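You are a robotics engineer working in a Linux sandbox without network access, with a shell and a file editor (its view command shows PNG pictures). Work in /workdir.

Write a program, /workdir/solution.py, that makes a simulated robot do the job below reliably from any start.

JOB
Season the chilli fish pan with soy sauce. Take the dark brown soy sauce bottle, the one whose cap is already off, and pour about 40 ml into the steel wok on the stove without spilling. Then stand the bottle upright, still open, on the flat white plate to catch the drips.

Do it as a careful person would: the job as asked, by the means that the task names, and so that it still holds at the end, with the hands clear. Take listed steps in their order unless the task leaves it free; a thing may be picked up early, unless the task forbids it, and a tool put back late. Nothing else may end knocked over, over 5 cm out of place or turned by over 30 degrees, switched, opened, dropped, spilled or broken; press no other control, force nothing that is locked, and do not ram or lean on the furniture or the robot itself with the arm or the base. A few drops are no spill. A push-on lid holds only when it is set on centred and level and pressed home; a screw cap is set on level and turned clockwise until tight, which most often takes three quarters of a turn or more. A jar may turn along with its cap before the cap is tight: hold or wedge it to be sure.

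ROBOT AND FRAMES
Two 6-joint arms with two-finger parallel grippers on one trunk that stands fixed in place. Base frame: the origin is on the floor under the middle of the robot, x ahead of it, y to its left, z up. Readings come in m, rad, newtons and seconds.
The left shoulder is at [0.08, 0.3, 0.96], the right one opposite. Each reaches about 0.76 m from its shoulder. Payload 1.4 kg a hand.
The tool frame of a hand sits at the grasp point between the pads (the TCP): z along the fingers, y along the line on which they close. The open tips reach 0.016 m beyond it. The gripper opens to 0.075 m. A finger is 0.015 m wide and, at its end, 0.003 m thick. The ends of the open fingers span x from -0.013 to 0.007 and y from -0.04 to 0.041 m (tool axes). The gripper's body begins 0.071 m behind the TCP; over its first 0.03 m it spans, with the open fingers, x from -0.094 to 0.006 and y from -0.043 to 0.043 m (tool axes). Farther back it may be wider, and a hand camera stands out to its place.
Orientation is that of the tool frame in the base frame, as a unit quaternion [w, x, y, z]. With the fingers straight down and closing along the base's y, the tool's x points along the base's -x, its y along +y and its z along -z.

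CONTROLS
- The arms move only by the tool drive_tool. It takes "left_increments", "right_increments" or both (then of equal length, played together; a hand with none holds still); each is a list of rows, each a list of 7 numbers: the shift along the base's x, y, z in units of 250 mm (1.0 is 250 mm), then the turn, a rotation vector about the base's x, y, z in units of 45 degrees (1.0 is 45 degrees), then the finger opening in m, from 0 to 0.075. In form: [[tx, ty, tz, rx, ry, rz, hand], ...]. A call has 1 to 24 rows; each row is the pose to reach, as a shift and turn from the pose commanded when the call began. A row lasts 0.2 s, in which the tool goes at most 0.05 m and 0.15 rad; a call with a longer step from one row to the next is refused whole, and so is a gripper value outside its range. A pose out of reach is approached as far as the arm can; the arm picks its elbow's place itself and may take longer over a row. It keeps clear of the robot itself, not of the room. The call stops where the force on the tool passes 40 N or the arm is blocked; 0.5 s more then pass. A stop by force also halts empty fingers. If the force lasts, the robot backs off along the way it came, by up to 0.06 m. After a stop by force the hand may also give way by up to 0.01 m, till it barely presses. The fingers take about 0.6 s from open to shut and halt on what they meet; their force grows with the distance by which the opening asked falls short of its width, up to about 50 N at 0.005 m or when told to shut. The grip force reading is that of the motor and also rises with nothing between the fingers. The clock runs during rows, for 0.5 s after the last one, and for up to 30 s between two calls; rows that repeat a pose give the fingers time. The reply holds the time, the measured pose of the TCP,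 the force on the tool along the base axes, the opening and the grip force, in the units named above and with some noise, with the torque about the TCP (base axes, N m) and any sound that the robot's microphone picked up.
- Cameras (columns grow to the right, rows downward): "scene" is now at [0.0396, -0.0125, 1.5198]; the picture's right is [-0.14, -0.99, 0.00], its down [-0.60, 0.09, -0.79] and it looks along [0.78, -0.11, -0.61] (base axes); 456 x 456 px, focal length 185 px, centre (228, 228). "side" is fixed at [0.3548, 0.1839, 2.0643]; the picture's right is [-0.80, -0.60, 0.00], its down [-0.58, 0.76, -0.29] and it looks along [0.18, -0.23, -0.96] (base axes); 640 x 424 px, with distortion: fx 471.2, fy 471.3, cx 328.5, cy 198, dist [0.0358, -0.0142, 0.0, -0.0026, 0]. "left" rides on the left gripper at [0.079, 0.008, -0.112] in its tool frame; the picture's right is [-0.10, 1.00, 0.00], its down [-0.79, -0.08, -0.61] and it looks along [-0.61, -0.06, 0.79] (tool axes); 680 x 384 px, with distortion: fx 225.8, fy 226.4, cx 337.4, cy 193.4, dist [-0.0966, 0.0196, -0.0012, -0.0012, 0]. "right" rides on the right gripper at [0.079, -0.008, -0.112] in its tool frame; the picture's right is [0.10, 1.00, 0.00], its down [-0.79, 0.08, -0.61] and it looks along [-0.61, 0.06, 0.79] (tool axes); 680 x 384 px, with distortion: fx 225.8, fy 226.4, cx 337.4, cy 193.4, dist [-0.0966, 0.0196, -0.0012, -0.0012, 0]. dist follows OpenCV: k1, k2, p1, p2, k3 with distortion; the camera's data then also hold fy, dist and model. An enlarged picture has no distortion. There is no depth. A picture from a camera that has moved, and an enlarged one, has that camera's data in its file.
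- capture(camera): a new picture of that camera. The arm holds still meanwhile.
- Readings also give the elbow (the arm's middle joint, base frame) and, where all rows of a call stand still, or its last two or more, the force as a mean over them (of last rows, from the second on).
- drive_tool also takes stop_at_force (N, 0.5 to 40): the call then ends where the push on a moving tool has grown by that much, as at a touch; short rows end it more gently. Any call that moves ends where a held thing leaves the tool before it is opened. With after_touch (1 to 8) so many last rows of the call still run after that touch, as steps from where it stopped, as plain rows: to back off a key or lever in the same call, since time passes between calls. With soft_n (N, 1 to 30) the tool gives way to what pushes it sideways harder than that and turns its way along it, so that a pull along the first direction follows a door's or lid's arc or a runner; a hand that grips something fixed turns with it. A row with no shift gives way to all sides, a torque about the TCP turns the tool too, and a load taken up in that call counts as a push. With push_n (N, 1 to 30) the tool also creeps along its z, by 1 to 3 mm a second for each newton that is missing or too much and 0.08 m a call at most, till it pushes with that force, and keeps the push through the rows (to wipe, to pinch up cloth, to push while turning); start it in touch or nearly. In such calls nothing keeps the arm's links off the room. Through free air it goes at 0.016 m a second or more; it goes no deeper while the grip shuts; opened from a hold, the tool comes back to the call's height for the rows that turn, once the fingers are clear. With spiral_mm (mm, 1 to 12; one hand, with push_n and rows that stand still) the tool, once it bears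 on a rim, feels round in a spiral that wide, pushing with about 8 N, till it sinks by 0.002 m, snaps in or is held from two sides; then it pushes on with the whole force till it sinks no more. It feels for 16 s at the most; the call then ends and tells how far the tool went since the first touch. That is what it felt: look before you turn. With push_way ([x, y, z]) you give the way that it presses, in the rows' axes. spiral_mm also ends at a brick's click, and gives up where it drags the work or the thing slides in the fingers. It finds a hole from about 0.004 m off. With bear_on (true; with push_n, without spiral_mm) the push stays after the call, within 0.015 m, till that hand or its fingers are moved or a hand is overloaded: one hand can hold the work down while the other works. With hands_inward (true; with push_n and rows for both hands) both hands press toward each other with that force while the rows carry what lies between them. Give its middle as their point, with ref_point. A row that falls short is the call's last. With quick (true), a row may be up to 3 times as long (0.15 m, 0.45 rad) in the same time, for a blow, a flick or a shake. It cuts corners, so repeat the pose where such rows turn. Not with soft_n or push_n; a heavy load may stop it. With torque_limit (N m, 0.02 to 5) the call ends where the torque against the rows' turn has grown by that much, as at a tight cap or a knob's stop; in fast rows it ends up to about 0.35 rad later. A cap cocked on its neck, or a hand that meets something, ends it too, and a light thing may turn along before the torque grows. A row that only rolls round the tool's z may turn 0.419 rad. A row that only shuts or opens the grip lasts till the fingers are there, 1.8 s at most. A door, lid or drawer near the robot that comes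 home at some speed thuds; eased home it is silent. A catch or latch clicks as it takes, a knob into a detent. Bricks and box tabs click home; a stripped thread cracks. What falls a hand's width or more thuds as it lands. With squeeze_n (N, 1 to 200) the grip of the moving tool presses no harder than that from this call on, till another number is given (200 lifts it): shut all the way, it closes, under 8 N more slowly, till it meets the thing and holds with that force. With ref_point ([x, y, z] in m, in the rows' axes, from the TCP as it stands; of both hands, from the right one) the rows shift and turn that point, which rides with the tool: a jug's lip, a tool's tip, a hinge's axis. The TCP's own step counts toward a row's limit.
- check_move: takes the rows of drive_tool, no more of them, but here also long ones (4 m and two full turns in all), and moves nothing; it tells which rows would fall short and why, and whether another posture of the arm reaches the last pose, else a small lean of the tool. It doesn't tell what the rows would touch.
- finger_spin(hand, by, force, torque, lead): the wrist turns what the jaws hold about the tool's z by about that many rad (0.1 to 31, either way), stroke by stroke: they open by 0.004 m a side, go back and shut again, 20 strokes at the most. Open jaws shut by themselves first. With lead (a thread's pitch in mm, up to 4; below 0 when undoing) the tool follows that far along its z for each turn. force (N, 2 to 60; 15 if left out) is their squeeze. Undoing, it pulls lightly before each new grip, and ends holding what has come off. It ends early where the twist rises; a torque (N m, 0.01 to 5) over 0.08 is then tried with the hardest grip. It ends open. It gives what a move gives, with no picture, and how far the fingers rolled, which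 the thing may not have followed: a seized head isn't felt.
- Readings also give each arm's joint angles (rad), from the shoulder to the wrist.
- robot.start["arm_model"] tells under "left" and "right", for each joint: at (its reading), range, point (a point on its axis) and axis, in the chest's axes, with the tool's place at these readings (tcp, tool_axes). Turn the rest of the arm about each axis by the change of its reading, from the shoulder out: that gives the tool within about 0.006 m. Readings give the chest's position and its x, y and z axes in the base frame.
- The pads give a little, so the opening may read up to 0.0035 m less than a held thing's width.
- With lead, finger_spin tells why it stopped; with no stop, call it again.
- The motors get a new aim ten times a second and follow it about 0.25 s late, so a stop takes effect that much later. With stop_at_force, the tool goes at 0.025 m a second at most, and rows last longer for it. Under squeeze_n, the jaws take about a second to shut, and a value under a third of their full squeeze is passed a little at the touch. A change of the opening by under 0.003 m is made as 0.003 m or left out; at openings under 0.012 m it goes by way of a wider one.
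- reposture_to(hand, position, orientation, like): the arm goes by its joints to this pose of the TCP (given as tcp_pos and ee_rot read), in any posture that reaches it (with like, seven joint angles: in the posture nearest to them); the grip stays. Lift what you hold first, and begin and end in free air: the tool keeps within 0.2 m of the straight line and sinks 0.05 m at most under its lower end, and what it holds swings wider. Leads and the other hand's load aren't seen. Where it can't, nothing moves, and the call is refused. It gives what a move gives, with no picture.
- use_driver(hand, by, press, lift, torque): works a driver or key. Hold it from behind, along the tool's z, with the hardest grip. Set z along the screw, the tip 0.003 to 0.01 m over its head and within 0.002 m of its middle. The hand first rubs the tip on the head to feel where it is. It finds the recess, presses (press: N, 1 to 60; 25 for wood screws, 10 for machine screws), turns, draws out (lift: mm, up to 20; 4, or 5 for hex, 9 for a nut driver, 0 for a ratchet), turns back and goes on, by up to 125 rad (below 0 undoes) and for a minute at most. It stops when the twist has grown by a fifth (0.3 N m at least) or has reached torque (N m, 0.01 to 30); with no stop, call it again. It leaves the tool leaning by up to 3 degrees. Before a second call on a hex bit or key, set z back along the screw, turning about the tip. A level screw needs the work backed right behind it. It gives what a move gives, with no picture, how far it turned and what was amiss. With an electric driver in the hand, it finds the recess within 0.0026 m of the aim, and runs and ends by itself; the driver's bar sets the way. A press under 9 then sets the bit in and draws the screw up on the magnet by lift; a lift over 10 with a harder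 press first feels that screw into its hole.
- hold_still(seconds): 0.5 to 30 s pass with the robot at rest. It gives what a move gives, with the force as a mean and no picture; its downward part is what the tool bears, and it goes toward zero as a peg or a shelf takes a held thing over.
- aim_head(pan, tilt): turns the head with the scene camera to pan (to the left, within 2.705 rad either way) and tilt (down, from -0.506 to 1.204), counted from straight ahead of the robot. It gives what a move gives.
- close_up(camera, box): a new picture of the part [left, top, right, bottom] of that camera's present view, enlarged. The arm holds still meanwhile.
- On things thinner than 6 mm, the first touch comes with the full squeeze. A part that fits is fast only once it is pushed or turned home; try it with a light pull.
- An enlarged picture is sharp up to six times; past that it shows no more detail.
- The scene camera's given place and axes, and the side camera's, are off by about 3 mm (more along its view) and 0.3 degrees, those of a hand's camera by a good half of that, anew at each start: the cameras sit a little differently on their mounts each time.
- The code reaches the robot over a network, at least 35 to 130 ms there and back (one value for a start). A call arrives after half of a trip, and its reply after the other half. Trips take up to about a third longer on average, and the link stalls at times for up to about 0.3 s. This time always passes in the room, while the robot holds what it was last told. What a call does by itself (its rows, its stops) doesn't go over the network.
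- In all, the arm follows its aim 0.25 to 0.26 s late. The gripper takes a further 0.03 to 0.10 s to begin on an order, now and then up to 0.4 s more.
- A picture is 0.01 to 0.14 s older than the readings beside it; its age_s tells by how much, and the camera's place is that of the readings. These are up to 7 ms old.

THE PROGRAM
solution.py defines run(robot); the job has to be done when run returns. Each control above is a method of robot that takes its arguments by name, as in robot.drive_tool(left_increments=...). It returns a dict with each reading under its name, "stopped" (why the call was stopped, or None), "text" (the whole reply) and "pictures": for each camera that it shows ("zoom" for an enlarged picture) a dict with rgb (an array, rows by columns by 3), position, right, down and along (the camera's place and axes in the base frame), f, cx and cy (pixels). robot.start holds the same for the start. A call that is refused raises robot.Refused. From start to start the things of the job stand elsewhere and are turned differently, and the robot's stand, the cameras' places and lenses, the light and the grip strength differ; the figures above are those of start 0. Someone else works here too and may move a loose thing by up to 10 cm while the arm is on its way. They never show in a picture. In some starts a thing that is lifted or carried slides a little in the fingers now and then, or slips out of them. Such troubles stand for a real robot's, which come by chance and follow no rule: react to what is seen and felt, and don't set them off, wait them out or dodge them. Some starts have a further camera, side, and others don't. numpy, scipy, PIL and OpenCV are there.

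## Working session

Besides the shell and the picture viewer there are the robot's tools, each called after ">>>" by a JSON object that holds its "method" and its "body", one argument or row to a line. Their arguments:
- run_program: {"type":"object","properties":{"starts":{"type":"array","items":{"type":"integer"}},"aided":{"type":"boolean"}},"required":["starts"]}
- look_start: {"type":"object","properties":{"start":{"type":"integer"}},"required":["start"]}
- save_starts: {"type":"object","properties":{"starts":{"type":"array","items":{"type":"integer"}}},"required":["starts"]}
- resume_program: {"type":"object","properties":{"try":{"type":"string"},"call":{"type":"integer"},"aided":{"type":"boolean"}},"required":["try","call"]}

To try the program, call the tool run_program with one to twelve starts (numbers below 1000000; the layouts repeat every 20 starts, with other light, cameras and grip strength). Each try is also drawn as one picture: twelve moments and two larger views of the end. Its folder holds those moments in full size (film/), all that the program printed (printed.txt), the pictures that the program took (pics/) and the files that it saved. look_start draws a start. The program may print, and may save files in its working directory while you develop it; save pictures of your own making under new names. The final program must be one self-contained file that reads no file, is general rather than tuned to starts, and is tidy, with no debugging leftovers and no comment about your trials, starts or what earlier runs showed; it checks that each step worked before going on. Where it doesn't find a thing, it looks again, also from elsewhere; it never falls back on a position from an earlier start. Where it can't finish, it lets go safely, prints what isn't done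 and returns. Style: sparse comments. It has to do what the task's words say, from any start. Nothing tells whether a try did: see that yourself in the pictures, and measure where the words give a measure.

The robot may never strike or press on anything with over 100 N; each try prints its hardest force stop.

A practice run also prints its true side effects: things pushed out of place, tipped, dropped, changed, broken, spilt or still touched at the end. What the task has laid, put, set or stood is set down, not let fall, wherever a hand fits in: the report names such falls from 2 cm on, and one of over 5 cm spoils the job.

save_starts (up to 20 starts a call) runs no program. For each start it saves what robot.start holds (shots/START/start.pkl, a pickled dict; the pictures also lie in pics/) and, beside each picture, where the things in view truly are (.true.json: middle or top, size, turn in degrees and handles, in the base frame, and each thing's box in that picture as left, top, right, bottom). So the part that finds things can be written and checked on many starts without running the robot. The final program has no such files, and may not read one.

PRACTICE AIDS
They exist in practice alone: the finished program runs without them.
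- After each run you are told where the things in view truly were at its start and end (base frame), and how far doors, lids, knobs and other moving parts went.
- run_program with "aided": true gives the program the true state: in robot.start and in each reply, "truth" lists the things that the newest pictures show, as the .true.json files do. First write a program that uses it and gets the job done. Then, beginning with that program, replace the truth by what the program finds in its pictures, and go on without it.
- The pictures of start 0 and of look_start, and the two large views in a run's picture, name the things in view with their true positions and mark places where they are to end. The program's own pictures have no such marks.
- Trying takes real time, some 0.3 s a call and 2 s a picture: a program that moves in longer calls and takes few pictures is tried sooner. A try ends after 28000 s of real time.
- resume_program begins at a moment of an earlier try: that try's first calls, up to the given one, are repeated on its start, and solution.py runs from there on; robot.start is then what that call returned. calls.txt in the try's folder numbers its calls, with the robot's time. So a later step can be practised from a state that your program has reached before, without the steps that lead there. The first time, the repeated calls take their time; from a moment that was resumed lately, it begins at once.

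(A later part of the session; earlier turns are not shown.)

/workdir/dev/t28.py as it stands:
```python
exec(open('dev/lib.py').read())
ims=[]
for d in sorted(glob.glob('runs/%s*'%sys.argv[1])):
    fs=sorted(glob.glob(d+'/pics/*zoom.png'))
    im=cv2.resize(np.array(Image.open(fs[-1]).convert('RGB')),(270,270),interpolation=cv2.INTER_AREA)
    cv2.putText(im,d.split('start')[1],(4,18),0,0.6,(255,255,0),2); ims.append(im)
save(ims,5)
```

>>> {"method": "run_program", "body": {
  "starts": [102,106]
}}

```text
start 102: the program ran to its end; ended at 120 s after 138 calls; force stops 0; side effects: none; picture: runs/017_start102/film.png
truly, at the start (base frame, m): soy sauce bottle middle [0.406, 0.158, 0.994], turned 43.0 degrees; steel kadai middle [0.672, -0.16, 1.076], turned -89.0 degrees; serving plate middle [0.58, 0.139, 0.92], turned -171.0 degrees; back left burner knob middle [0.522, -0.305, 0.954], turned to 0.0 degrees (shut 0.0, open 170.0); front left burner knob middle [0.522, -0.172, 0.954], turned to 0.0 degrees (shut 0.0, open 170.0); back right burner knob middle [0.522, -0.438, 0.954], turned to 0.0 degrees (shut 0.0, open 170.0); tablespoon middle [0.48, 0.6, 0.919], turned -90.0 degrees; bottle cap middle [0.5, 0.4, 0.918], turned -90.0 degrees; igniter button middle [0.54, -0.107, 0.951], slid to -0.0 (shut 0.0, open 0.006); front right burner knob middle [0.522, -0.571, 0.954], turned to 0.0 degrees (shut 0.0, open 170.0); steel skimmer middle [0.608, -0.215, 1.103], turned -142.0 degrees; pan support middle [0.672, -0.16, 1.012], turned -43.0 degrees; large burner head middle [0.672, -0.16, 1.008], turned -15.0 degrees; pan support middle [0.667, -0.475, 1.012], turned -41.0 degrees; small burner head middle [0.667, -0.475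, 1.008], turned -40.0 degrees; top drawer unit drawer middle [0.562, 0.335, 0.779], slid to 0.0 (shut 0.0, open 0.475)
truly, at the end (base frame, m): soy sauce bottle middle [0.582, 0.141, 1.0], turned 49.0 degrees; steel kadai middle [0.672, -0.16, 1.076], turned -89.0 degrees; serving plate middle [0.58, 0.139, 0.92], turned -171.0 degrees; back left burner knob middle [0.522, -0.305, 0.954], turned to 0.0 degrees (shut 0.0, open 170.0); front left burner knob middle [0.522, -0.172, 0.954], turned to 0.0 degrees (shut 0.0, open 170.0); back right burner knob middle [0.522, -0.438, 0.954], turned to 0.0 degrees (shut 0.0, open 170.0); igniter button middle [0.54, -0.107, 0.951], slid to -0.0 (shut 0.0, open 0.006); front right burner knob middle [0.522, -0.571, 0.954], turned to 0.0 degrees (shut 0.0, open 170.0); bottle cap middle [0.5, 0.4, 0.918], turned -90.0 degrees; steel skimmer middle [0.608, -0.215, 1.103], turned -142.0 degrees; pan support middle [0.672, -0.16, 1.012], turned -43.0 degrees; large burner head middle [0.672, -0.16, 1.008], turned -15.0 degrees; pan support middle [0.667, -0.475, 1.012], turned -41.0 degrees; small burner head middle [0.667, -0.475, 1.008], turned -40.0 degrees
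truly, parts that move: back left burner knob turns from 0 (shut) to 170 (open) degrees: 0 at the start, 0 to 0 on the way, 0 at the end; front left burner knob turns from 0 (shut) to 170 (open) degrees: 0 at the start, 0 to 0 on the way, 0 at the end; back right burner knob turns from 0 (shut) to 170 (open) degrees: 0 at the start, 0 to 0 on the way, 0 at the end; igniter button slides from 0 (shut) to 6 (open) mm: -0 at the start, -0 to -0 on the way, -0 at the end; front right burner knob turns from 0 (shut) to 170 (open) degrees: 0 at the start, 0 to 0 on the way, 0 at the end; top drawer unit drawer slides from 0 (shut) to 475 (open) mm: 0 at the start, 0 to 0 on the way, 0 at the end
Poured 38 of 101 ml.
Done: the bottle stands open on the plate.

start 106: the program ran to its end; ended at 150 s after 183 calls; force stops 0; side effects: none; picture: runs/017_start106/film.png
truly, at the start (base frame, m): soy sauce bottle middle [0.502, -0.093, 0.994], turned -111.0 degrees; steel kadai middle [0.433, -0.518, 1.076], turned -134.0 degrees; serving plate middle [0.551, -0.26, 0.92], turned -45.0 degrees; igniter button middle [0.377, -0.387, 0.951], slid to -0.0 (shut 0.0, open 0.006); front left burner knob middle [0.318, -0.42, 0.954], turned to 0.0 degrees (shut 0.0, open 170.0); steel skimmer middle [0.348, -0.511, 1.103], turned 173.0 degrees; large burner head middle [0.433, -0.518, 1.008], turned -60.0 degrees; pan support middle [0.433, -0.518, 1.012], turned -88.0 degrees; back left burner knob middle [0.224, -0.514, 0.954], turned to 0.0 degrees (shut 0.0, open 170.0); chopped garlic bowl middle [0.672, -0.396, 0.929], turned -135.0 degrees; back right burner knob middle [0.13, -0.608, 0.954], turned to 0.0 degrees (shut 0.0, open 170.0);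 salt pot lid middle [0.806, -0.361, 0.984], turned -135.0 degrees; gas stove middle [0.42, -0.719, 0.958], turned -135.0 degrees; salt pot middle [0.806, -0.361, 0.941], turned -127.0 degrees; bottle cap middle [0.707, 0.0, 0.918], turned -135.0 degrees
truly, at the end (base frame, m): soy sauce bottle middle [0.556, -0.262, 1.0], turned -142.0 degrees; steel kadai middle [0.433, -0.518, 1.076], turned -134.0 degrees; serving plate middle [0.551, -0.26, 0.92], turned -45.0 degrees; front left burner knob middle [0.318, -0.42, 0.954], turned to 0.0 degrees (shut 0.0, open 170.0); steel skimmer middle [0.348, -0.511, 1.103], turned 173.0 degrees; back left burner knob middle [0.224, -0.514, 0.954], turned to 0.0 degrees (shut 0.0, open 170.0); back right burner knob middle [0.13, -0.608, 0.954], turned to 0.0 degrees (shut 0.0, open 170.0)
truly, parts that move: igniter button slides from 0 (shut) to 6 (open) mm: -0 at the start, -0 to -0 on the way, -0 at the end; front left burner knob turns from 0 (shut) to 170 (open) degrees: 0 at the start, 0 to 0 on the way, 0 at the end; back left burner knob turns from 0 (shut) to 170 (open) degrees: 0 at the start, 0 to 0 on the way, 0 at the end; back right burner knob turns from 0 (shut) to 170 (open) degrees: 0 at the start, 0 to 0 on the way, 0 at the end; top drawer unit drawer slides from 0 (shut) to 475 (open) mm: 0 at the start, 0 to 0 on the way, 0 at the end; second drawer unit drawer slides from 0 (shut) to 475 (open) mm: 0 at the start, 0 to 0 on the way, 0 at the end
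The bottle slid in the fingers; taking it anew.
Poured 38 of 107 ml.
Done: the bottle stands open on the plate.
```

View /workdir/runs/017_start106/film.png

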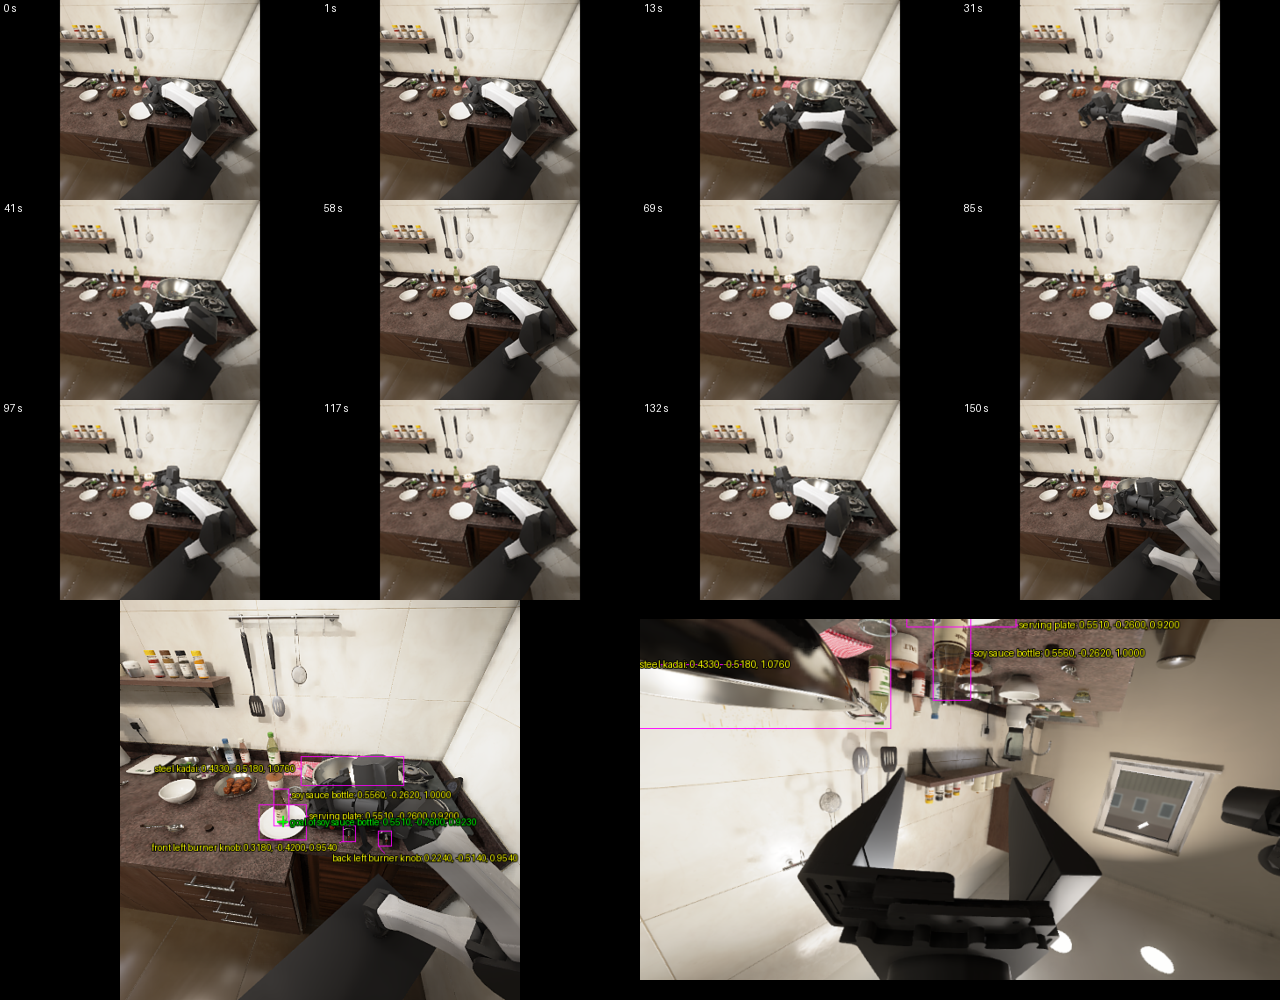

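```bash
cd /workdir; python dev/t28.py 017; ls runs/017_start106/film; cat dev/lib.py | head -40
```

```text
00_0s.png
01_1s.png
02_13s.png
03_31s.png
04_41s.png
05_58s.png
06_69s.png
07_85s.png
08_97s.png
09_117s.png
10_132s.png
11_150s.png
exec(open('/workdir/dev/main.py').read())
import json,time,glob,pickle,sys
from PIL import Image
np.set_printoptions(precision=4,suppress=True,linewidth=170)
def load(f):
    d=json.load(open(f+'.json')); d['rgb']=np.array(Image.open(f+'.png').convert('RGB')); return View(d)
def truth(s): return {t['name']:t for c in ('scene','side') for t in json.load(open(f'shots/{s}/pics/000_{c}.true.json'))['things']}
def save(ims,cols,name='dev/s.png'):
    H=max(i.shape[0] for i in ims);w=max(i.shape[1] for i in ims)
    S=np.zeros((H*((len(ims)+cols-1)//cols),w*cols,3),np.uint8)
    for k,i in enumerate(ims): S[(k//cols)*H:(k//cols)*H+i.shape[0],(k%cols)*w:(k%cols)*w+i.shape[1]]=i
    cv2.imwrite(name,S[:,:,::-1])
class Stub:
    def __init__(s,start): s.start=start
```

View /workdir/dev/s.png

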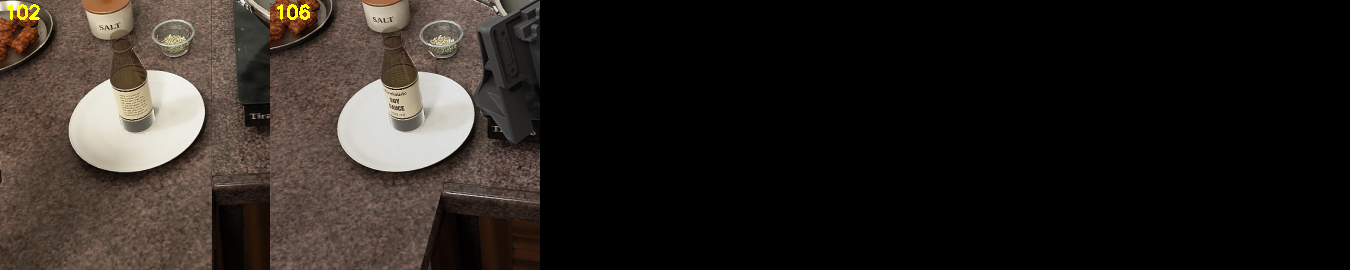

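>>> {"method": "run_program", "body": {
  "starts": [110,111,112,113,114,115,116,117,118,119]
}}

```text
start 110: the program ran to its end; ended at 120 s after 149 calls; force stops 0; side effects: none; picture: runs/018_start110/film.png
truly, at the start (base frame, m): soy sauce bottle middle [0.349, 0.224, 0.994], turned -70.0 degrees; steel kadai middle [0.672, -0.06, 1.076], turned -89.0 degrees; serving plate middle [0.581, 0.273, 0.92], turned -164.0 degrees; back right burner knob middle [0.522, -0.338, 0.954], turned to 0.0 degrees (shut 0.0, open 170.0); back left burner knob middle [0.522, -0.205, 0.954], turned to 0.0 degrees (shut 0.0, open 170.0); front right burner knob middle [0.522, -0.471, 0.954], turned to 0.0 degrees (shut 0.0, open 170.0); bottle cap middle [0.5, 0.5, 0.918], turned -90.0 degrees; front left burner knob middle [0.522, -0.072, 0.954], turned to 0.0 degrees (shut 0.0, open 170.0); tablespoon middle [0.48, 0.7, 0.919], turned -90.0 degrees; pan support middle [0.667, -0.375, 1.012], turned -41.0 degrees; small burner head middle [0.667, -0.375, 1.008], turned -40.0 degrees; top drawer unit drawer middle [0.562, 0.435, 0.779], slid to 0.0 (shut 0.0, open 0.475); steel skimmer middle [0.608, -0.115, 1.103], turned -142.0 degrees
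truly, at the end (base frame, m): soy sauce bottle middle [0.58, 0.273, 1.0], turned -58.0 degrees; steel kadai middle [0.672, -0.06, 1.076], turned -89.0 degrees; serving plate middle [0.581, 0.273, 0.92], turned -164.0 degrees; back right burner knob middle [0.522, -0.338, 0.954], turned to 0.0 degrees (shut 0.0, open 170.0); back left burner knob middle [0.522, -0.205, 0.954], turned to 0.0 degrees (shut 0.0, open 170.0); front right burner knob middle [0.522, -0.471, 0.954], turned to 0.0 degrees (shut 0.0, open 170.0); front left burner knob middle [0.522, -0.072, 0.954], turned to 0.0 degrees (shut 0.0, open 170.0); bottle cap middle [0.5, 0.5, 0.918], turned -90.0 degrees; pan support middle [0.667, -0.375, 1.012], turned -41.0 degrees; small burner head middle [0.667, -0.375, 1.008], turned -40.0 degrees; steel skimmer middle [0.608, -0.115, 1.103], turned -142.0 degrees
truly, parts that move: back right burner knob turns from 0 (shut) to 170 (open) degrees: 0 at the start, 0 to 0 on the way, 0 at the end; back left burner knob turns from 0 (shut) to 170 (open) degrees: 0 at the start, 0 to 0 on the way, 0 at the end; front right burner knob turns from 0 (shut) to 170 (open) degrees: 0 at the start, 0 to 0 on the way, 0 at the end; front left burner knob turns from 0 (shut) to 170 (open) degrees: 0 at the start, 0 to 0 on the way, 0 at the end; top drawer unit drawer slides from 0 (shut) to 475 (open) mm: 0 at the start, 0 to 0 on the way, 0 at the end; igniter button slides from 0 (shut) to 6 (open) mm: -0 at the start, -0 to -0 on the way, -0 at the end
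Poured 39 of 100 ml.
Done: the bottle stands open on the plate.

start 111: the program ran to its end; ended at 120 s after 137 calls; force stops 0; side effects: none; picture: runs/018_start111/film.png
truly, at the start (base frame, m): soy sauce bottle middle [0.39, 0.256, 0.994], turned 76.0 degrees; steel kadai middle [0.672, -0.06, 1.076], turned -89.0 degrees; serving plate middle [0.584, 0.267, 0.92], turned -87.0 degrees; back right burner knob middle [0.522, -0.338, 0.954], turned to 0.0 degrees (shut 0.0, open 170.0); back left burner knob middle [0.522, -0.205, 0.954], turned to 0.0 degrees (shut 0.0, open 170.0); front right burner knob middle [0.522, -0.471, 0.954], turned to 0.0 degrees (shut 0.0, open 170.0); bottle cap middle [0.5, 0.5, 0.918], turned -90.0 degrees; front left burner knob middle [0.522, -0.072, 0.954], turned to 0.0 degrees (shut 0.0, open 170.0); tablespoon middle [0.48, 0.7, 0.919], turned -90.0 degrees; igniter button middle [0.54, -0.007, 0.951], slid to -0.0 (shut 0.0, open 0.006); pan support middle [0.667, -0.375, 1.012], turned -41.0 degrees; small burner head middle [0.667, -0.375, 1.008], turned -40.0 degrees; top drawer unit drawer middle [0.562, 0.435, 0.779], slid to 0.0 (shut 0.0, open 0.475); steel skimmer middle [0.608, -0.115, 1.103], turned -142.0 degrees
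truly, at the end (base frame, m): soy sauce bottle middle [0.586, 0.271, 1.0], turned 80.0 degrees; steel kadai middle [0.672, -0.06, 1.076], turned -89.0 degrees; serving plate middle [0.584, 0.267, 0.92], turned -87.0 degrees; back right burner knob middle [0.522, -0.338, 0.954], turned to 0.0 degrees (shut 0.0, open 170.0); back left burner knob middle [0.522, -0.205, 0.954], turned to 0.0 degrees (shut 0.0, open 170.0); front right burner knob middle [0.522, -0.471, 0.954], turned to 0.0 degrees (shut 0.0, open 170.0); front left burner knob middle [0.522, -0.072, 0.954], turned to 0.0 degrees (shut 0.0, open 170.0); igniter button middle [0.54, -0.007, 0.951], slid to -0.0 (shut 0.0, open 0.006); pan support middle [0.667, -0.375, 1.012], turned -41.0 degrees; small burner head middle [0.667, -0.375, 1.008], turned -40.0 degrees; steel skimmer middle [0.608, -0.115, 1.103], turned -142.0 degrees
truly, parts that move: back right burner knob turns from 0 (shut) to 170 (open) degrees: 0 at the start, 0 to 0 on the way, 0 at the end; back left burner knob turns from 0 (shut) to 170 (open) degrees: 0 at the start, 0 to 0 on the way, 0 at the end; front right burner knob turns from 0 (shut) to 170 (open) degrees: 0 at the start, 0 to 0 on the way, 0 at the end; front left burner knob turns from 0 (shut) to 170 (open) degrees: 0 at the start, 0 to 0 on the way, 0 at the end; igniter button slides from 0 (shut) to 6 (open) mm: -0 at the start, -0 to -0 on the way, -0 at the end; top drawer unit drawer slides from 0 (shut) to 475 (open) mm: 0 at the start, 0 to 0 on the way, 0 at the end; second drawer unit drawer slides from 0 (shut) to 475 (open) mm: 0 at the start, 0 to 0 on the way, 0 at the end
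Poured 37 of 103 ml.
Done: the bottle stands open on the plate.

start 112: the program ran to its end; ended at 119 s after 140 calls; force stops 0; side effects: none; picture: runs/018_start112/film.png
truly, at the start (base frame, m): soy sauce bottle middle [0.537, -0.042, 0.994], turned 179.0 degrees; steel kadai middle [0.468, -0.482, 1.076], turned -134.0 degrees; serving plate middle [0.597, -0.209, 0.92], turned 41.0 degrees; front left burner knob middle [0.354, -0.385, 0.954], turned to 0.0 degrees (shut 0.0, open 170.0); igniter button middle [0.413, -0.352, 0.951], slid to -0.0 (shut 0.0, open 0.006); back left burner knob middle [0.259, -0.479, 0.954], turned to 0.0 degrees (shut 0.0, open 170.0); steel skimmer middle [0.383, -0.476, 1.103], turned 173.0 degrees; large burner head middle [0.468, -0.482, 1.008], turned -60.0 degrees; pan support middle [0.468, -0.482, 1.012], turned -88.0 degrees; back right burner knob middle [0.165, -0.573, 0.954], turned to 0.0 degrees (shut 0.0, open 170.0); small burner head middle [0.242, -0.702, 1.008], turned -85.0 degrees; pan support middle [0.242, -0.702, 1.012], turned -86.0 degrees; gas stove middle [0.455, -0.683, 0.958], turned -135.0 degrees; chopped garlic bowl middle [0.707, -0.361, 0.929], turned -135.0 degrees; front right burner knob middle [0.071, -0.667, 0.954], turned to 0.0 degrees (shut 0.0, open 170.0)
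truly, at the end (base frame, m): soy sauce bottle middle [0.599, -0.205, 1.0], turned 158.0 degrees; steel kadai middle [0.468, -0.482, 1.076], turned -134.0 degrees; serving plate middle [0.597, -0.209, 0.92], turned 41.0 degrees; front left burner knob middle [0.354, -0.385, 0.954], turned to 0.0 degrees (shut 0.0, open 170.0); steel skimmer middle [0.383, -0.476, 1.103], turned 173.0 degrees; back left burner knob middle [0.259, -0.479, 0.954], turned to 0.0 degrees (shut 0.0, open 170.0); pan support middle [0.468, -0.482, 1.012], turned -88.0 degrees; back right burner knob middle [0.165, -0.573, 0.954], turned to 0.0 degrees (shut 0.0, open 170.0)
truly, parts that move: front left burner knob turns from 0 (shut) to 170 (open) degrees: 0 at the start, 0 to 0 on the way, 0 at the end; igniter button slides from 0 (shut) to 6 (open) mm: -0 at the start, -0 to -0 on the way, -0 at the end; back left burner knob turns from 0 (shut) to 170 (open) degrees: 0 at the start, 0 to 0 on the way, 0 at the end; back right burner knob turns from 0 (shut) to 170 (open) degrees: 0 at the start, 0 to 0 on the way, 0 at the end; front right burner knob turns from 0 (shut) to 170 (open) degrees: 0 at the start, 0 to 0 on the way, 0 at the end; top drawer unit drawer slides from 0 (shut) to 475 (open) mm: 0 at the start, 0 to 0 on the way, 0 at the end; second drawer unit drawer slides from 0 (shut) to 475 (open) mm: 0 at the start, 0 to 0 on the way, 0 at the end
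Poured 38 of 105 ml.
Done: the bottle stands open on the plate.

start 113: the program ran to its end; ended at 134 s after 147 calls; force stops 0; side effects: none; picture: runs/018_start113/film.png
truly, at the start (base frame, m): soy sauce bottle middle [0.43, 0.14, 0.994], turned -84.0 degrees; steel kadai middle [0.672, -0.11, 1.076], turned -89.0 degrees; serving plate middle [0.6, 0.15, 0.92], turned -90.0 degrees; back left burner knob middle [0.522, -0.255, 0.954], turned to 0.0 degrees (shut 0.0, open 170.0); back right burner knob middle [0.522, -0.388, 0.954], turned to 0.0 degrees (shut 0.0, open 170.0); bottle cap middle [0.5, 0.45, 0.918], turned -90.0 degrees; front left burner knob middle [0.522, -0.122, 0.954], turned to 0.0 degrees (shut 0.0, open 170.0); tablespoon middle [0.48, 0.65, 0.919], turned -90.0 degrees; front right burner knob middle [0.522, -0.521, 0.954], turned to 0.0 degrees (shut 0.0, open 170.0); igniter button middle [0.54, -0.057, 0.951], slid to -0.0 (shut 0.0, open 0.006); pan support middle [0.667, -0.425, 1.012], turned -41.0 degrees; small burner head middle [0.667, -0.425, 1.008], turned -40.0 degrees; steel skimmer middle [0.608, -0.165, 1.103], turned -142.0 degrees; top drawer unit drawer middle [0.562, 0.385, 0.779], slid to 0.0 (shut 0.0, open 0.475); pan support middle [0.672, -0.11, 1.012], turned -43.0 degrees; large burner head middle [0.672, -0.11, 1.008], turned -15.0 degrees
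truly, at the end (base frame, m): soy sauce bottle middle [0.6, 0.149, 1.0], turned -67.0 degrees; steel kadai middle [0.672, -0.11, 1.076], turned -89.0 degrees; serving plate middle [0.6, 0.15, 0.92], turned -90.0 degrees; back left burner knob middle [0.522, -0.255, 0.954], turned to 0.0 degrees (shut 0.0, open 170.0); back right burner knob middle [0.522, -0.388, 0.954], turned to 0.0 degrees (shut 0.0, open 170.0); front left burner knob middle [0.522, -0.122, 0.954], turned to 0.0 degrees (shut 0.0, open 170.0); front right burner knob middle [0.522, -0.521, 0.954], turned to 0.0 degrees (shut 0.0, open 170.0); igniter button middle [0.54, -0.057, 0.951], slid to -0.0 (shut 0.0, open 0.006); pan support middle [0.667, -0.425, 1.012], turned -41.0 degrees; small burner head middle [0.667, -0.425, 1.008], turned -40.0 degrees; steel skimmer middle [0.608, -0.165, 1.103], turned -142.0 degrees; pan support middle [0.672, -0.11, 1.012], turned -43.0 degrees; large burner head middle [0.672, -0.11, 1.008], turned -15.0 degrees
truly, parts that move: back left burner knob turns from 0 (shut) to 170 (open) degrees: 0 at the start, 0 to 0 on the way, 0 at the end; back right burner knob turns from 0 (shut) to 170 (open) degrees: 0 at the start, 0 to 0 on the way, 0 at the end; front left burner knob turns from 0 (shut) to 170 (open) degrees: 0 at the start, 0 to 0 on the way, 0 at the end; front right burner knob turns from 0 (shut) to 170 (open) degrees: 0 at the start, 0 to 0 on the way, 0 at the end; igniter button slides from 0 (shut) to 6 (open) mm: -0 at the start, -0 to -0 on the way, -0 at the end; top drawer unit drawer slides from 0 (shut) to 475 (open) mm: 0 at the start, 0 to 0 on the way, 0 at the end
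Poured 40 of 102 ml.
Done: the bottle stands open on the plate.

start 114: the program ran to its end; ended at 124 s after 148 calls; force stops 0; side effects: none; picture: runs/018_start114/film.png
truly, at the start (base frame, m): soy sauce bottle middle [0.415, 0.263, 0.994], turned 61.0 degrees; steel kadai middle [0.672, -0.06, 1.076], turned -89.0 degrees; serving plate middle [0.591, 0.291, 0.92], turned -86.0 degrees; back right burner knob middle [0.522, -0.338, 0.954], turned to 0.0 degrees (shut 0.0, open 170.0); back left burner knob middle [0.522, -0.205, 0.954], turned to 0.0 degrees (shut 0.0, open 170.0); front right burner knob middle [0.522, -0.471, 0.954], turned to 0.0 degrees (shut 0.0, open 170.0); bottle cap middle [0.5, 0.5, 0.918], turned -90.0 degrees; front left burner knob middle [0.522, -0.072, 0.954], turned to 0.0 degrees (shut 0.0, open 170.0); tablespoon middle [0.48, 0.7, 0.919], turned -90.0 degrees; igniter button middle [0.54, -0.007, 0.951], slid to -0.0 (shut 0.0, open 0.006); pan support middle [0.667, -0.375, 1.012], turned -41.0 degrees; small burner head middle [0.667, -0.375, 1.008], turned -40.0 degrees; top drawer unit drawer middle [0.562, 0.435, 0.779], slid to 0.0 (shut 0.0, open 0.475); steel skimmer middle [0.608, -0.115, 1.103], turned -142.0 degrees
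truly, at the end (base frame, m): soy sauce bottle middle [0.592, 0.285, 1.0], turned 70.0 degrees; steel kadai middle [0.672, -0.06, 1.076], turned -89.0 degrees; serving plate middle [0.591, 0.291, 0.92], turned -86.0 degrees; back right burner knob middle [0.522, -0.338, 0.954], turned to 0.0 degrees (shut 0.0, open 170.0); back left burner knob middle [0.522, -0.205, 0.954], turned to 0.0 degrees (shut 0.0, open 170.0); front right burner knob middle [0.522, -0.471, 0.954], turned to 0.0 degrees (shut 0.0, open 170.0); front left burner knob middle [0.522, -0.072, 0.954], turned to 0.0 degrees (shut 0.0, open 170.0); bottle cap middle [0.5, 0.5, 0.918], turned -90.0 degrees; pan support middle [0.667, -0.375, 1.012], turned -41.0 degrees; small burner head middle [0.667, -0.375, 1.008], turned -40.0 degrees; steel skimmer middle [0.608, -0.115, 1.103], turned -142.0 degrees
truly, parts that move: back right burner knob turns from 0 (shut) to 170 (open) degrees: 0 at the start, 0 to 0 on the way, 0 at the end; back left burner knob turns from 0 (shut) to 170 (open) degrees: 0 at the start, 0 to 0 on the way, 0 at the end; front right burner knob turns from 0 (shut) to 170 (open) degrees: 0 at the start, 0 to 0 on the way, 0 at the end; front left burner knob turns from 0 (shut) to 170 (open) degrees: 0 at the start, 0 to 0 on the way, 0 at the end; igniter button slides from 0 (shut) to 6 (open) mm: -0 at the start, -0 to -0 on the way, -0 at the end; top drawer unit drawer slides from 0 (shut) to 475 (open) mm: 0 at the start, 0 to 0 on the way, 0 at the end; second drawer unit drawer slides from 0 (shut) to 475 (open) mm: 0 at the start, 0 to 0 on the way, 0 at the end
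Poured 41 of 90 ml.
Done: the bottle stands open on the plate.

start 115: the program ran to its end; ended at 133 s after 150 calls; force stops 0; side effects: none; picture: runs/018_start115/film.png
truly, at the start (base frame, m): soy sauce bottle middle [0.384, 0.184, 0.994], turned -177.0 degrees; steel kadai middle [0.672, -0.06, 1.076], turned -89.0 degrees; serving plate middle [0.6, 0.2, 0.92], turned -90.0 degrees; back right burner knob middle [0.522, -0.338, 0.954], turned to 0.0 degrees (shut 0.0, open 170.0); back left burner knob middle [0.522, -0.205, 0.954], turned to 0.0 degrees (shut 0.0, open 170.0); front right burner knob middle [0.522, -0.471, 0.954], turned to 0.0 degrees (shut 0.0, open 170.0); bottle cap middle [0.5, 0.5, 0.918], turned -90.0 degrees; front left burner knob middle [0.522, -0.072, 0.954], turned to 0.0 degrees (shut 0.0, open 170.0); tablespoon middle [0.48, 0.7, 0.919], turned -90.0 degrees; igniter button middle [0.54, -0.007, 0.951], slid to -0.0 (shut 0.0, open 0.006); pan support middle [0.667, -0.375, 1.012], turned -41.0 degrees; small burner head middle [0.667, -0.375, 1.008], turned -40.0 degrees; top drawer unit drawer middle [0.562, 0.435, 0.779], slid to 0.0 (shut 0.0, open 0.475); steel skimmer middle [0.608, -0.115, 1.103], turned -142.0 degrees
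truly, at the end (base frame, m): soy sauce bottle middle [0.598, 0.2, 1.0], turned -168.0 degrees; steel kadai middle [0.672, -0.06, 1.076], turned -89.0 degrees; serving plate middle [0.6, 0.2, 0.92], turned -90.0 degrees; back right burner knob middle [0.522, -0.338, 0.954], turned to 0.0 degrees (shut 0.0, open 170.0); back left burner knob middle [0.522, -0.205, 0.954], turned to 0.0 degrees (shut 0.0, open 170.0); front right burner knob middle [0.522, -0.471, 0.954], turned to 0.0 degrees (shut 0.0, open 170.0); front left burner knob middle [0.522, -0.072, 0.954], turned to 0.0 degrees (shut 0.0, open 170.0); igniter button middle [0.54, -0.007, 0.951], slid to -0.0 (shut 0.0, open 0.006); pan support middle [0.667, -0.375, 1.012], turned -41.0 degrees; small burner head middle [0.667, -0.375, 1.008], turned -40.0 degrees; bottle cap middle [0.5, 0.5, 0.918], turned -90.0 degrees; steel skimmer middle [0.608, -0.115, 1.103], turned -142.0 degrees
truly, parts that move: back right burner knob turns from 0 (shut) to 170 (open) degrees: 0 at the start, 0 to 0 on the way, 0 at the end; back left burner knob turns from 0 (shut) to 170 (open) degrees: 0 at the start, 0 to 0 on the way, 0 at the end; front right burner knob turns from 0 (shut) to 170 (open) degrees: 0 at the start, 0 to 0 on the way, 0 at the end; front left burner knob turns from 0 (shut) to 170 (open) degrees: 0 at the start, 0 to 0 on the way, 0 at the end; igniter button slides from 0 (shut) to 6 (open) mm: -0 at the start, -0 to -0 on the way, -0 at the end; top drawer unit drawer slides from 0 (shut) to 475 (open) mm: 0 at the start, 0 to 0 on the way, 0 at the end
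Poured 37 of 104 ml.
Done: the bottle stands open on the plate.

start 116: the program ran to its end; ended at 122 s after 151 calls; force stops 0; side effects: none; picture: runs/018_start116/film.png
truly, at the start (base frame, m): soy sauce bottle middle [0.564, -0.063, 0.994], turned 65.0 degrees; steel kadai middle [0.503, -0.447, 1.076], turned -134.0 degrees; serving plate middle [0.678, -0.165, 0.92], turned -137.0 degrees; front left burner knob middle [0.389, -0.349, 0.954], turned to 0.0 degrees (shut 0.0, open 170.0); back left burner knob middle [0.295, -0.443, 0.954], turned to 0.0 degrees (shut 0.0, open 170.0); igniter button middle [0.448, -0.316, 0.951], slid to -0.0 (shut 0.0, open 0.006); steel skimmer middle [0.419, -0.44, 1.103], turned 173.0 degrees; large burner head middle [0.503, -0.447, 1.008], turned -60.0 degrees; pan support middle [0.503, -0.447, 1.012], turned -88.0 degrees; back right burner knob middle [0.201, -0.537, 0.954], turned to 0.0 degrees (shut 0.0, open 170.0); small burner head middle [0.278, -0.666, 1.008], turned -85.0 degrees; pan support middle [0.278, -0.666, 1.012], turned -86.0 degrees; gas stove middle [0.491, -0.648, 0.958], turned -135.0 degrees; front right burner knob middle [0.107, -0.631, 0.954], turned to 0.0 degrees (shut 0.0, open 170.0)
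truly, at the end (base frame, m): soy sauce bottle middle [0.679, -0.164, 1.0], turned 44.0 degrees; steel kadai middle [0.503, -0.447, 1.076], turned -134.0 degrees; serving plate middle [0.678, -0.165, 0.92], turned -137.0 degrees; front left burner knob middle [0.389, -0.349, 0.954], turned to 0.0 degrees (shut 0.0, open 170.0); steel skimmer middle [0.419, -0.44, 1.103], turned 173.0 degrees; back left burner knob middle [0.295, -0.443, 0.954], turned to 0.0 degrees (shut 0.0, open 170.0); pan support middle [0.503, -0.447, 1.012], turned -88.0 degrees; back right burner knob middle [0.201, -0.537, 0.954], turned to 0.0 degrees (shut 0.0, open 170.0)
truly, parts that move: front left burner knob turns from 0 (shut) to 170 (open) degrees: 0 at the start, 0 to 0 on the way, 0 at the end; back left burner knob turns from 0 (shut) to 170 (open) degrees: 0 at the start, 0 to 0 on the way, 0 at the end; igniter button slides from 0 (shut) to 6 (open) mm: -0 at the start, -0 to -0 on the way, -0 at the end; back right burner knob turns from 0 (shut) to 170 (open) degrees: 0 at the start, 0 to 0 on the way, 0 at the end; front right burner knob turns from 0 (shut) to 170 (open) degrees: 0 at the start, 0 to 0 on the way, 0 at the end; top drawer unit drawer slides from 0 (shut) to 475 (open) mm: 0 at the start, 0 to 0 on the way, 0 at the end; second drawer unit drawer slides from 0 (shut) to 475 (open) mm: 0 at the start, 0 to 0 on the way, 0 at the end
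Poured 37 of 110 ml.
Done: the bottle stands open on the plate.

start 117: the program ran to its end; ended at 109 s after 133 calls; force stops 0; side effects: none; picture: runs/018_start117/film.png
truly, at the start (base frame, m): soy sauce bottle middle [0.465, -0.095, 0.994], turned 169.0 degrees; steel kadai middle [0.503, -0.518, 1.076], turned -134.0 degrees; serving plate middle [0.636, -0.283, 0.92], turned -135.0 degrees; front left burner knob middle [0.389, -0.42, 0.954], turned to 0.0 degrees (shut 0.0, open 170.0); igniter button middle [0.448, -0.387, 0.951], slid to -0.0 (shut 0.0, open 0.006); back left burner knob middle [0.295, -0.514, 0.954], turned to 0.0 degrees (shut 0.0, open 170.0); pan support middle [0.503, -0.518, 1.012], turned -88.0 degrees; steel skimmer middle [0.419, -0.511, 1.103], turned 173.0 degrees; back right burner knob middle [0.201, -0.608, 0.954], turned to 0.0 degrees (shut 0.0, open 170.0)
truly, at the end (base frame, m): soy sauce bottle middle [0.641, -0.279, 1.0], turned 117.0 degrees; steel kadai middle [0.503, -0.518, 1.076], turned -134.0 degrees; serving plate middle [0.636, -0.283, 0.92], turned -135.0 degrees; front left burner knob middle [0.389, -0.42, 0.954], turned to 0.0 degrees (shut 0.0, open 170.0); steel skimmer middle [0.419, -0.511, 1.103], turned 173.0 degrees; back left burner knob middle [0.295, -0.514, 0.954], turned to 0.0 degrees (shut 0.0, open 170.0); pan support middle [0.503, -0.518, 1.012], turned -88.0 degrees; back right burner knob middle [0.201, -0.608, 0.954], turned to 0.0 degrees (shut 0.0, open 170.0)
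truly, parts that move: front left burner knob turns from 0 (shut) to 170 (open) degrees: 0 at the start, 0 to 0 on the way, 0 at the end; igniter button slides from 0 (shut) to 6 (open) mm: -0 at the start, -0 to -0 on the way, -0 at the end; back left burner knob turns from 0 (shut) to 170 (open) degrees: 0 at the start, 0 to 0 on the way, 0 at the end; back right burner knob turns from 0 (shut) to 170 (open) degrees: 0 at the start, 0 to 0 on the way, 0 at the end; top drawer unit drawer slides from 0 (shut) to 475 (open) mm: 0 at the start, 0 to 0 on the way, 0 at the end
Poured 37 of 86 ml.
Done: the bottle stands open on the plate.

start 118: the program ran to its end; ended at 121 s after 141 calls; force stops 0; side effects: none; picture: runs/018_start118/film.png
truly, at the start (base frame, m): soy sauce bottle middle [0.354, 0.179, 0.994], turned 96.0 degrees; steel kadai middle [0.672, -0.06, 1.076], turned -89.0 degrees; serving plate middle [0.584, 0.269, 0.92], turned 74.0 degrees; back right burner knob middle [0.522, -0.338, 0.954], turned to 0.0 degrees (shut 0.0, open 170.0); back left burner knob middle [0.522, -0.205, 0.954], turned to 0.0 degrees (shut 0.0, open 170.0); front right burner knob middle [0.522, -0.471, 0.954], turned to 0.0 degrees (shut 0.0, open 170.0); bottle cap middle [0.5, 0.5, 0.918], turned -90.0 degrees; front left burner knob middle [0.522, -0.072, 0.954], turned to 0.0 degrees (shut 0.0, open 170.0); tablespoon middle [0.48, 0.7, 0.919], turned -90.0 degrees; igniter button middle [0.54, -0.007, 0.951], slid to -0.0 (shut 0.0, open 0.006); pan support middle [0.667, -0.375, 1.012], turned -41.0 degrees; small burner head middle [0.667, -0.375, 1.008], turned -40.0 degrees; top drawer unit drawer middle [0.562, 0.435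, 0.779], slid to 0.0 (shut 0.0, open 0.475); steel skimmer middle [0.608, -0.115, 1.103], turned -142.0 degrees
truly, at the end (base frame, m): soy sauce bottle middle [0.585, 0.271, 1.0], turned 104.0 degrees; steel kadai middle [0.672, -0.06, 1.076], turned -89.0 degrees; serving plate middle [0.584, 0.269, 0.92], turned 74.0 degrees; back right burner knob middle [0.522, -0.338, 0.954], turned to 0.0 degrees (shut 0.0, open 170.0); back left burner knob middle [0.522, -0.205, 0.954], turned to 0.0 degrees (shut 0.0, open 170.0); front right burner knob middle [0.522, -0.471, 0.954], turned to 0.0 degrees (shut 0.0, open 170.0); front left burner knob middle [0.522, -0.072, 0.954], turned to 0.0 degrees (shut 0.0, open 170.0); bottle cap middle [0.5, 0.5, 0.918], turned -90.0 degrees; pan support middle [0.667, -0.375, 1.012], turned -41.0 degrees; small burner head middle [0.667, -0.375, 1.008], turned -40.0 degrees; steel skimmer middle [0.608, -0.115, 1.103], turned -142.0 degrees
truly, parts that move: back right burner knob turns from 0 (shut) to 170 (open) degrees: 0 at the start, 0 to 0 on the way, 0 at the end; back left burner knob turns from 0 (shut) to 170 (open) degrees: 0 at the start, 0 to 0 on the way, 0 at the end; front right burner knob turns from 0 (shut) to 170 (open) degrees: 0 at the start, 0 to 0 on the way, 0 at the end; front left burner knob turns from 0 (shut) to 170 (open) degrees: 0 at the start, 0 to 0 on the way, 0 at the end; igniter button slides from 0 (shut) to 6 (open) mm: -0 at the start, -0 to -0 on the way, -0 at the end; top drawer unit drawer slides from 0 (shut) to 475 (open) mm: 0 at the start, 0 to 0 on the way, 0 at the end
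Poured 37 of 89 ml.
Done: the bottle stands open on the plate.

start 119: the program ran to its end; ended at 126 s after 153 calls; force stops 0; side effects: none; picture: runs/018_start119/film.png
truly, at the start (base frame, m): soy sauce bottle middle [0.386, 0.163, 0.994], turned 139.0 degrees; steel kadai middle [0.672, -0.11, 1.076], turned -89.0 degrees; serving plate middle [0.581, 0.212, 0.92], turned 93.0 degrees; back left burner knob middle [0.522, -0.255, 0.954], turned to 0.0 degrees (shut 0.0, open 170.0); back right burner knob middle [0.522, -0.388, 0.954], turned to 0.0 degrees (shut 0.0, open 170.0); bottle cap middle [0.5, 0.45, 0.918], turned -90.0 degrees; front left burner knob middle [0.522, -0.122, 0.954], turned to 0.0 degrees (shut 0.0, open 170.0); tablespoon middle [0.48, 0.65, 0.919], turned -90.0 degrees; front right burner knob middle [0.522, -0.521, 0.954], turned to 0.0 degrees (shut 0.0, open 170.0); igniter button middle [0.54, -0.057, 0.951], slid to -0.0 (shut 0.0, open 0.006); pan support middle [0.667, -0.425, 1.012], turned -41.0 degrees; small burner head middle [0.667, -0.425, 1.008], turned -40.0 degrees; steel skimmer middle [0.608, -0.165, 1.103], turned -142.0 degrees; top drawer unit drawer middle [0.562, 0.385, 0.779], slid to 0.0 (shut 0.0, open 0.475); pan support middle [0.672, -0.11, 1.012], turned -43.0 degrees; large burner head middle [0.672, -0.11, 1.008], turned -15.0 degrees
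truly, at the end (base frame, m): soy sauce bottle middle [0.581, 0.211, 1.0], turned 154.0 degrees; steel kadai middle [0.672, -0.11, 1.076], turned -89.0 degrees; serving plate middle [0.581, 0.212, 0.92], turned 93.0 degrees; back left burner knob middle [0.522, -0.255, 0.954], turned to 0.0 degrees (shut 0.0, open 170.0); back right burner knob middle [0.522, -0.388, 0.954], turned to 0.0 degrees (shut 0.0, open 170.0); front left burner knob middle [0.522, -0.122, 0.954], turned to 0.0 degrees (shut 0.0, open 170.0); front right burner knob middle [0.522, -0.521, 0.954], turned to 0.0 degrees (shut 0.0, open 170.0); igniter button middle [0.54, -0.057, 0.951], slid to -0.0 (shut 0.0, open 0.006); bottle cap middle [0.5, 0.45, 0.918], turned -90.0 degrees; pan support middle [0.667, -0.425, 1.012], turned -41.0 degrees; small burner head middle [0.667, -0.425, 1.008], turned -40.0 degrees; steel skimmer middle [0.608, -0.165, 1.103], turned -142.0 degrees; pan support middle [0.672, -0.11, 1.012], turned -43.0 degrees; large burner head middle [0.672, -0.11, 1.008], turned -15.0 degrees
truly, parts that move: back left burner knob turns from 0 (shut) to 170 (open) degrees: 0 at the start, 0 to 0 on the way, 0 at the end; back right burner knob turns from 0 (shut) to 170 (open) degrees: 0 at the start, 0 to 0 on the way, 0 at the end; front left burner knob turns from 0 (shut) to 170 (open) degrees: 0 at the start, 0 to 0 on the way, 0 at the end; front right burner knob turns from 0 (shut) to 170 (open) degrees: 0 at the start, 0 to 0 on the way, 0 at the end; igniter button slides from 0 (shut) to 6 (open) mm: -0 at the start, -0 to -0 on the way, -0 at the end; top drawer unit drawer slides from 0 (shut) to 475 (open) mm: 0 at the start, 0 to 0 on the way, 0 at the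 end
Poured 37 of 121 ml.
Done: the bottle stands open on the plate.
```

```bash
cd /workdir; python dev/t28.py 018
```

```text
(no output)
```

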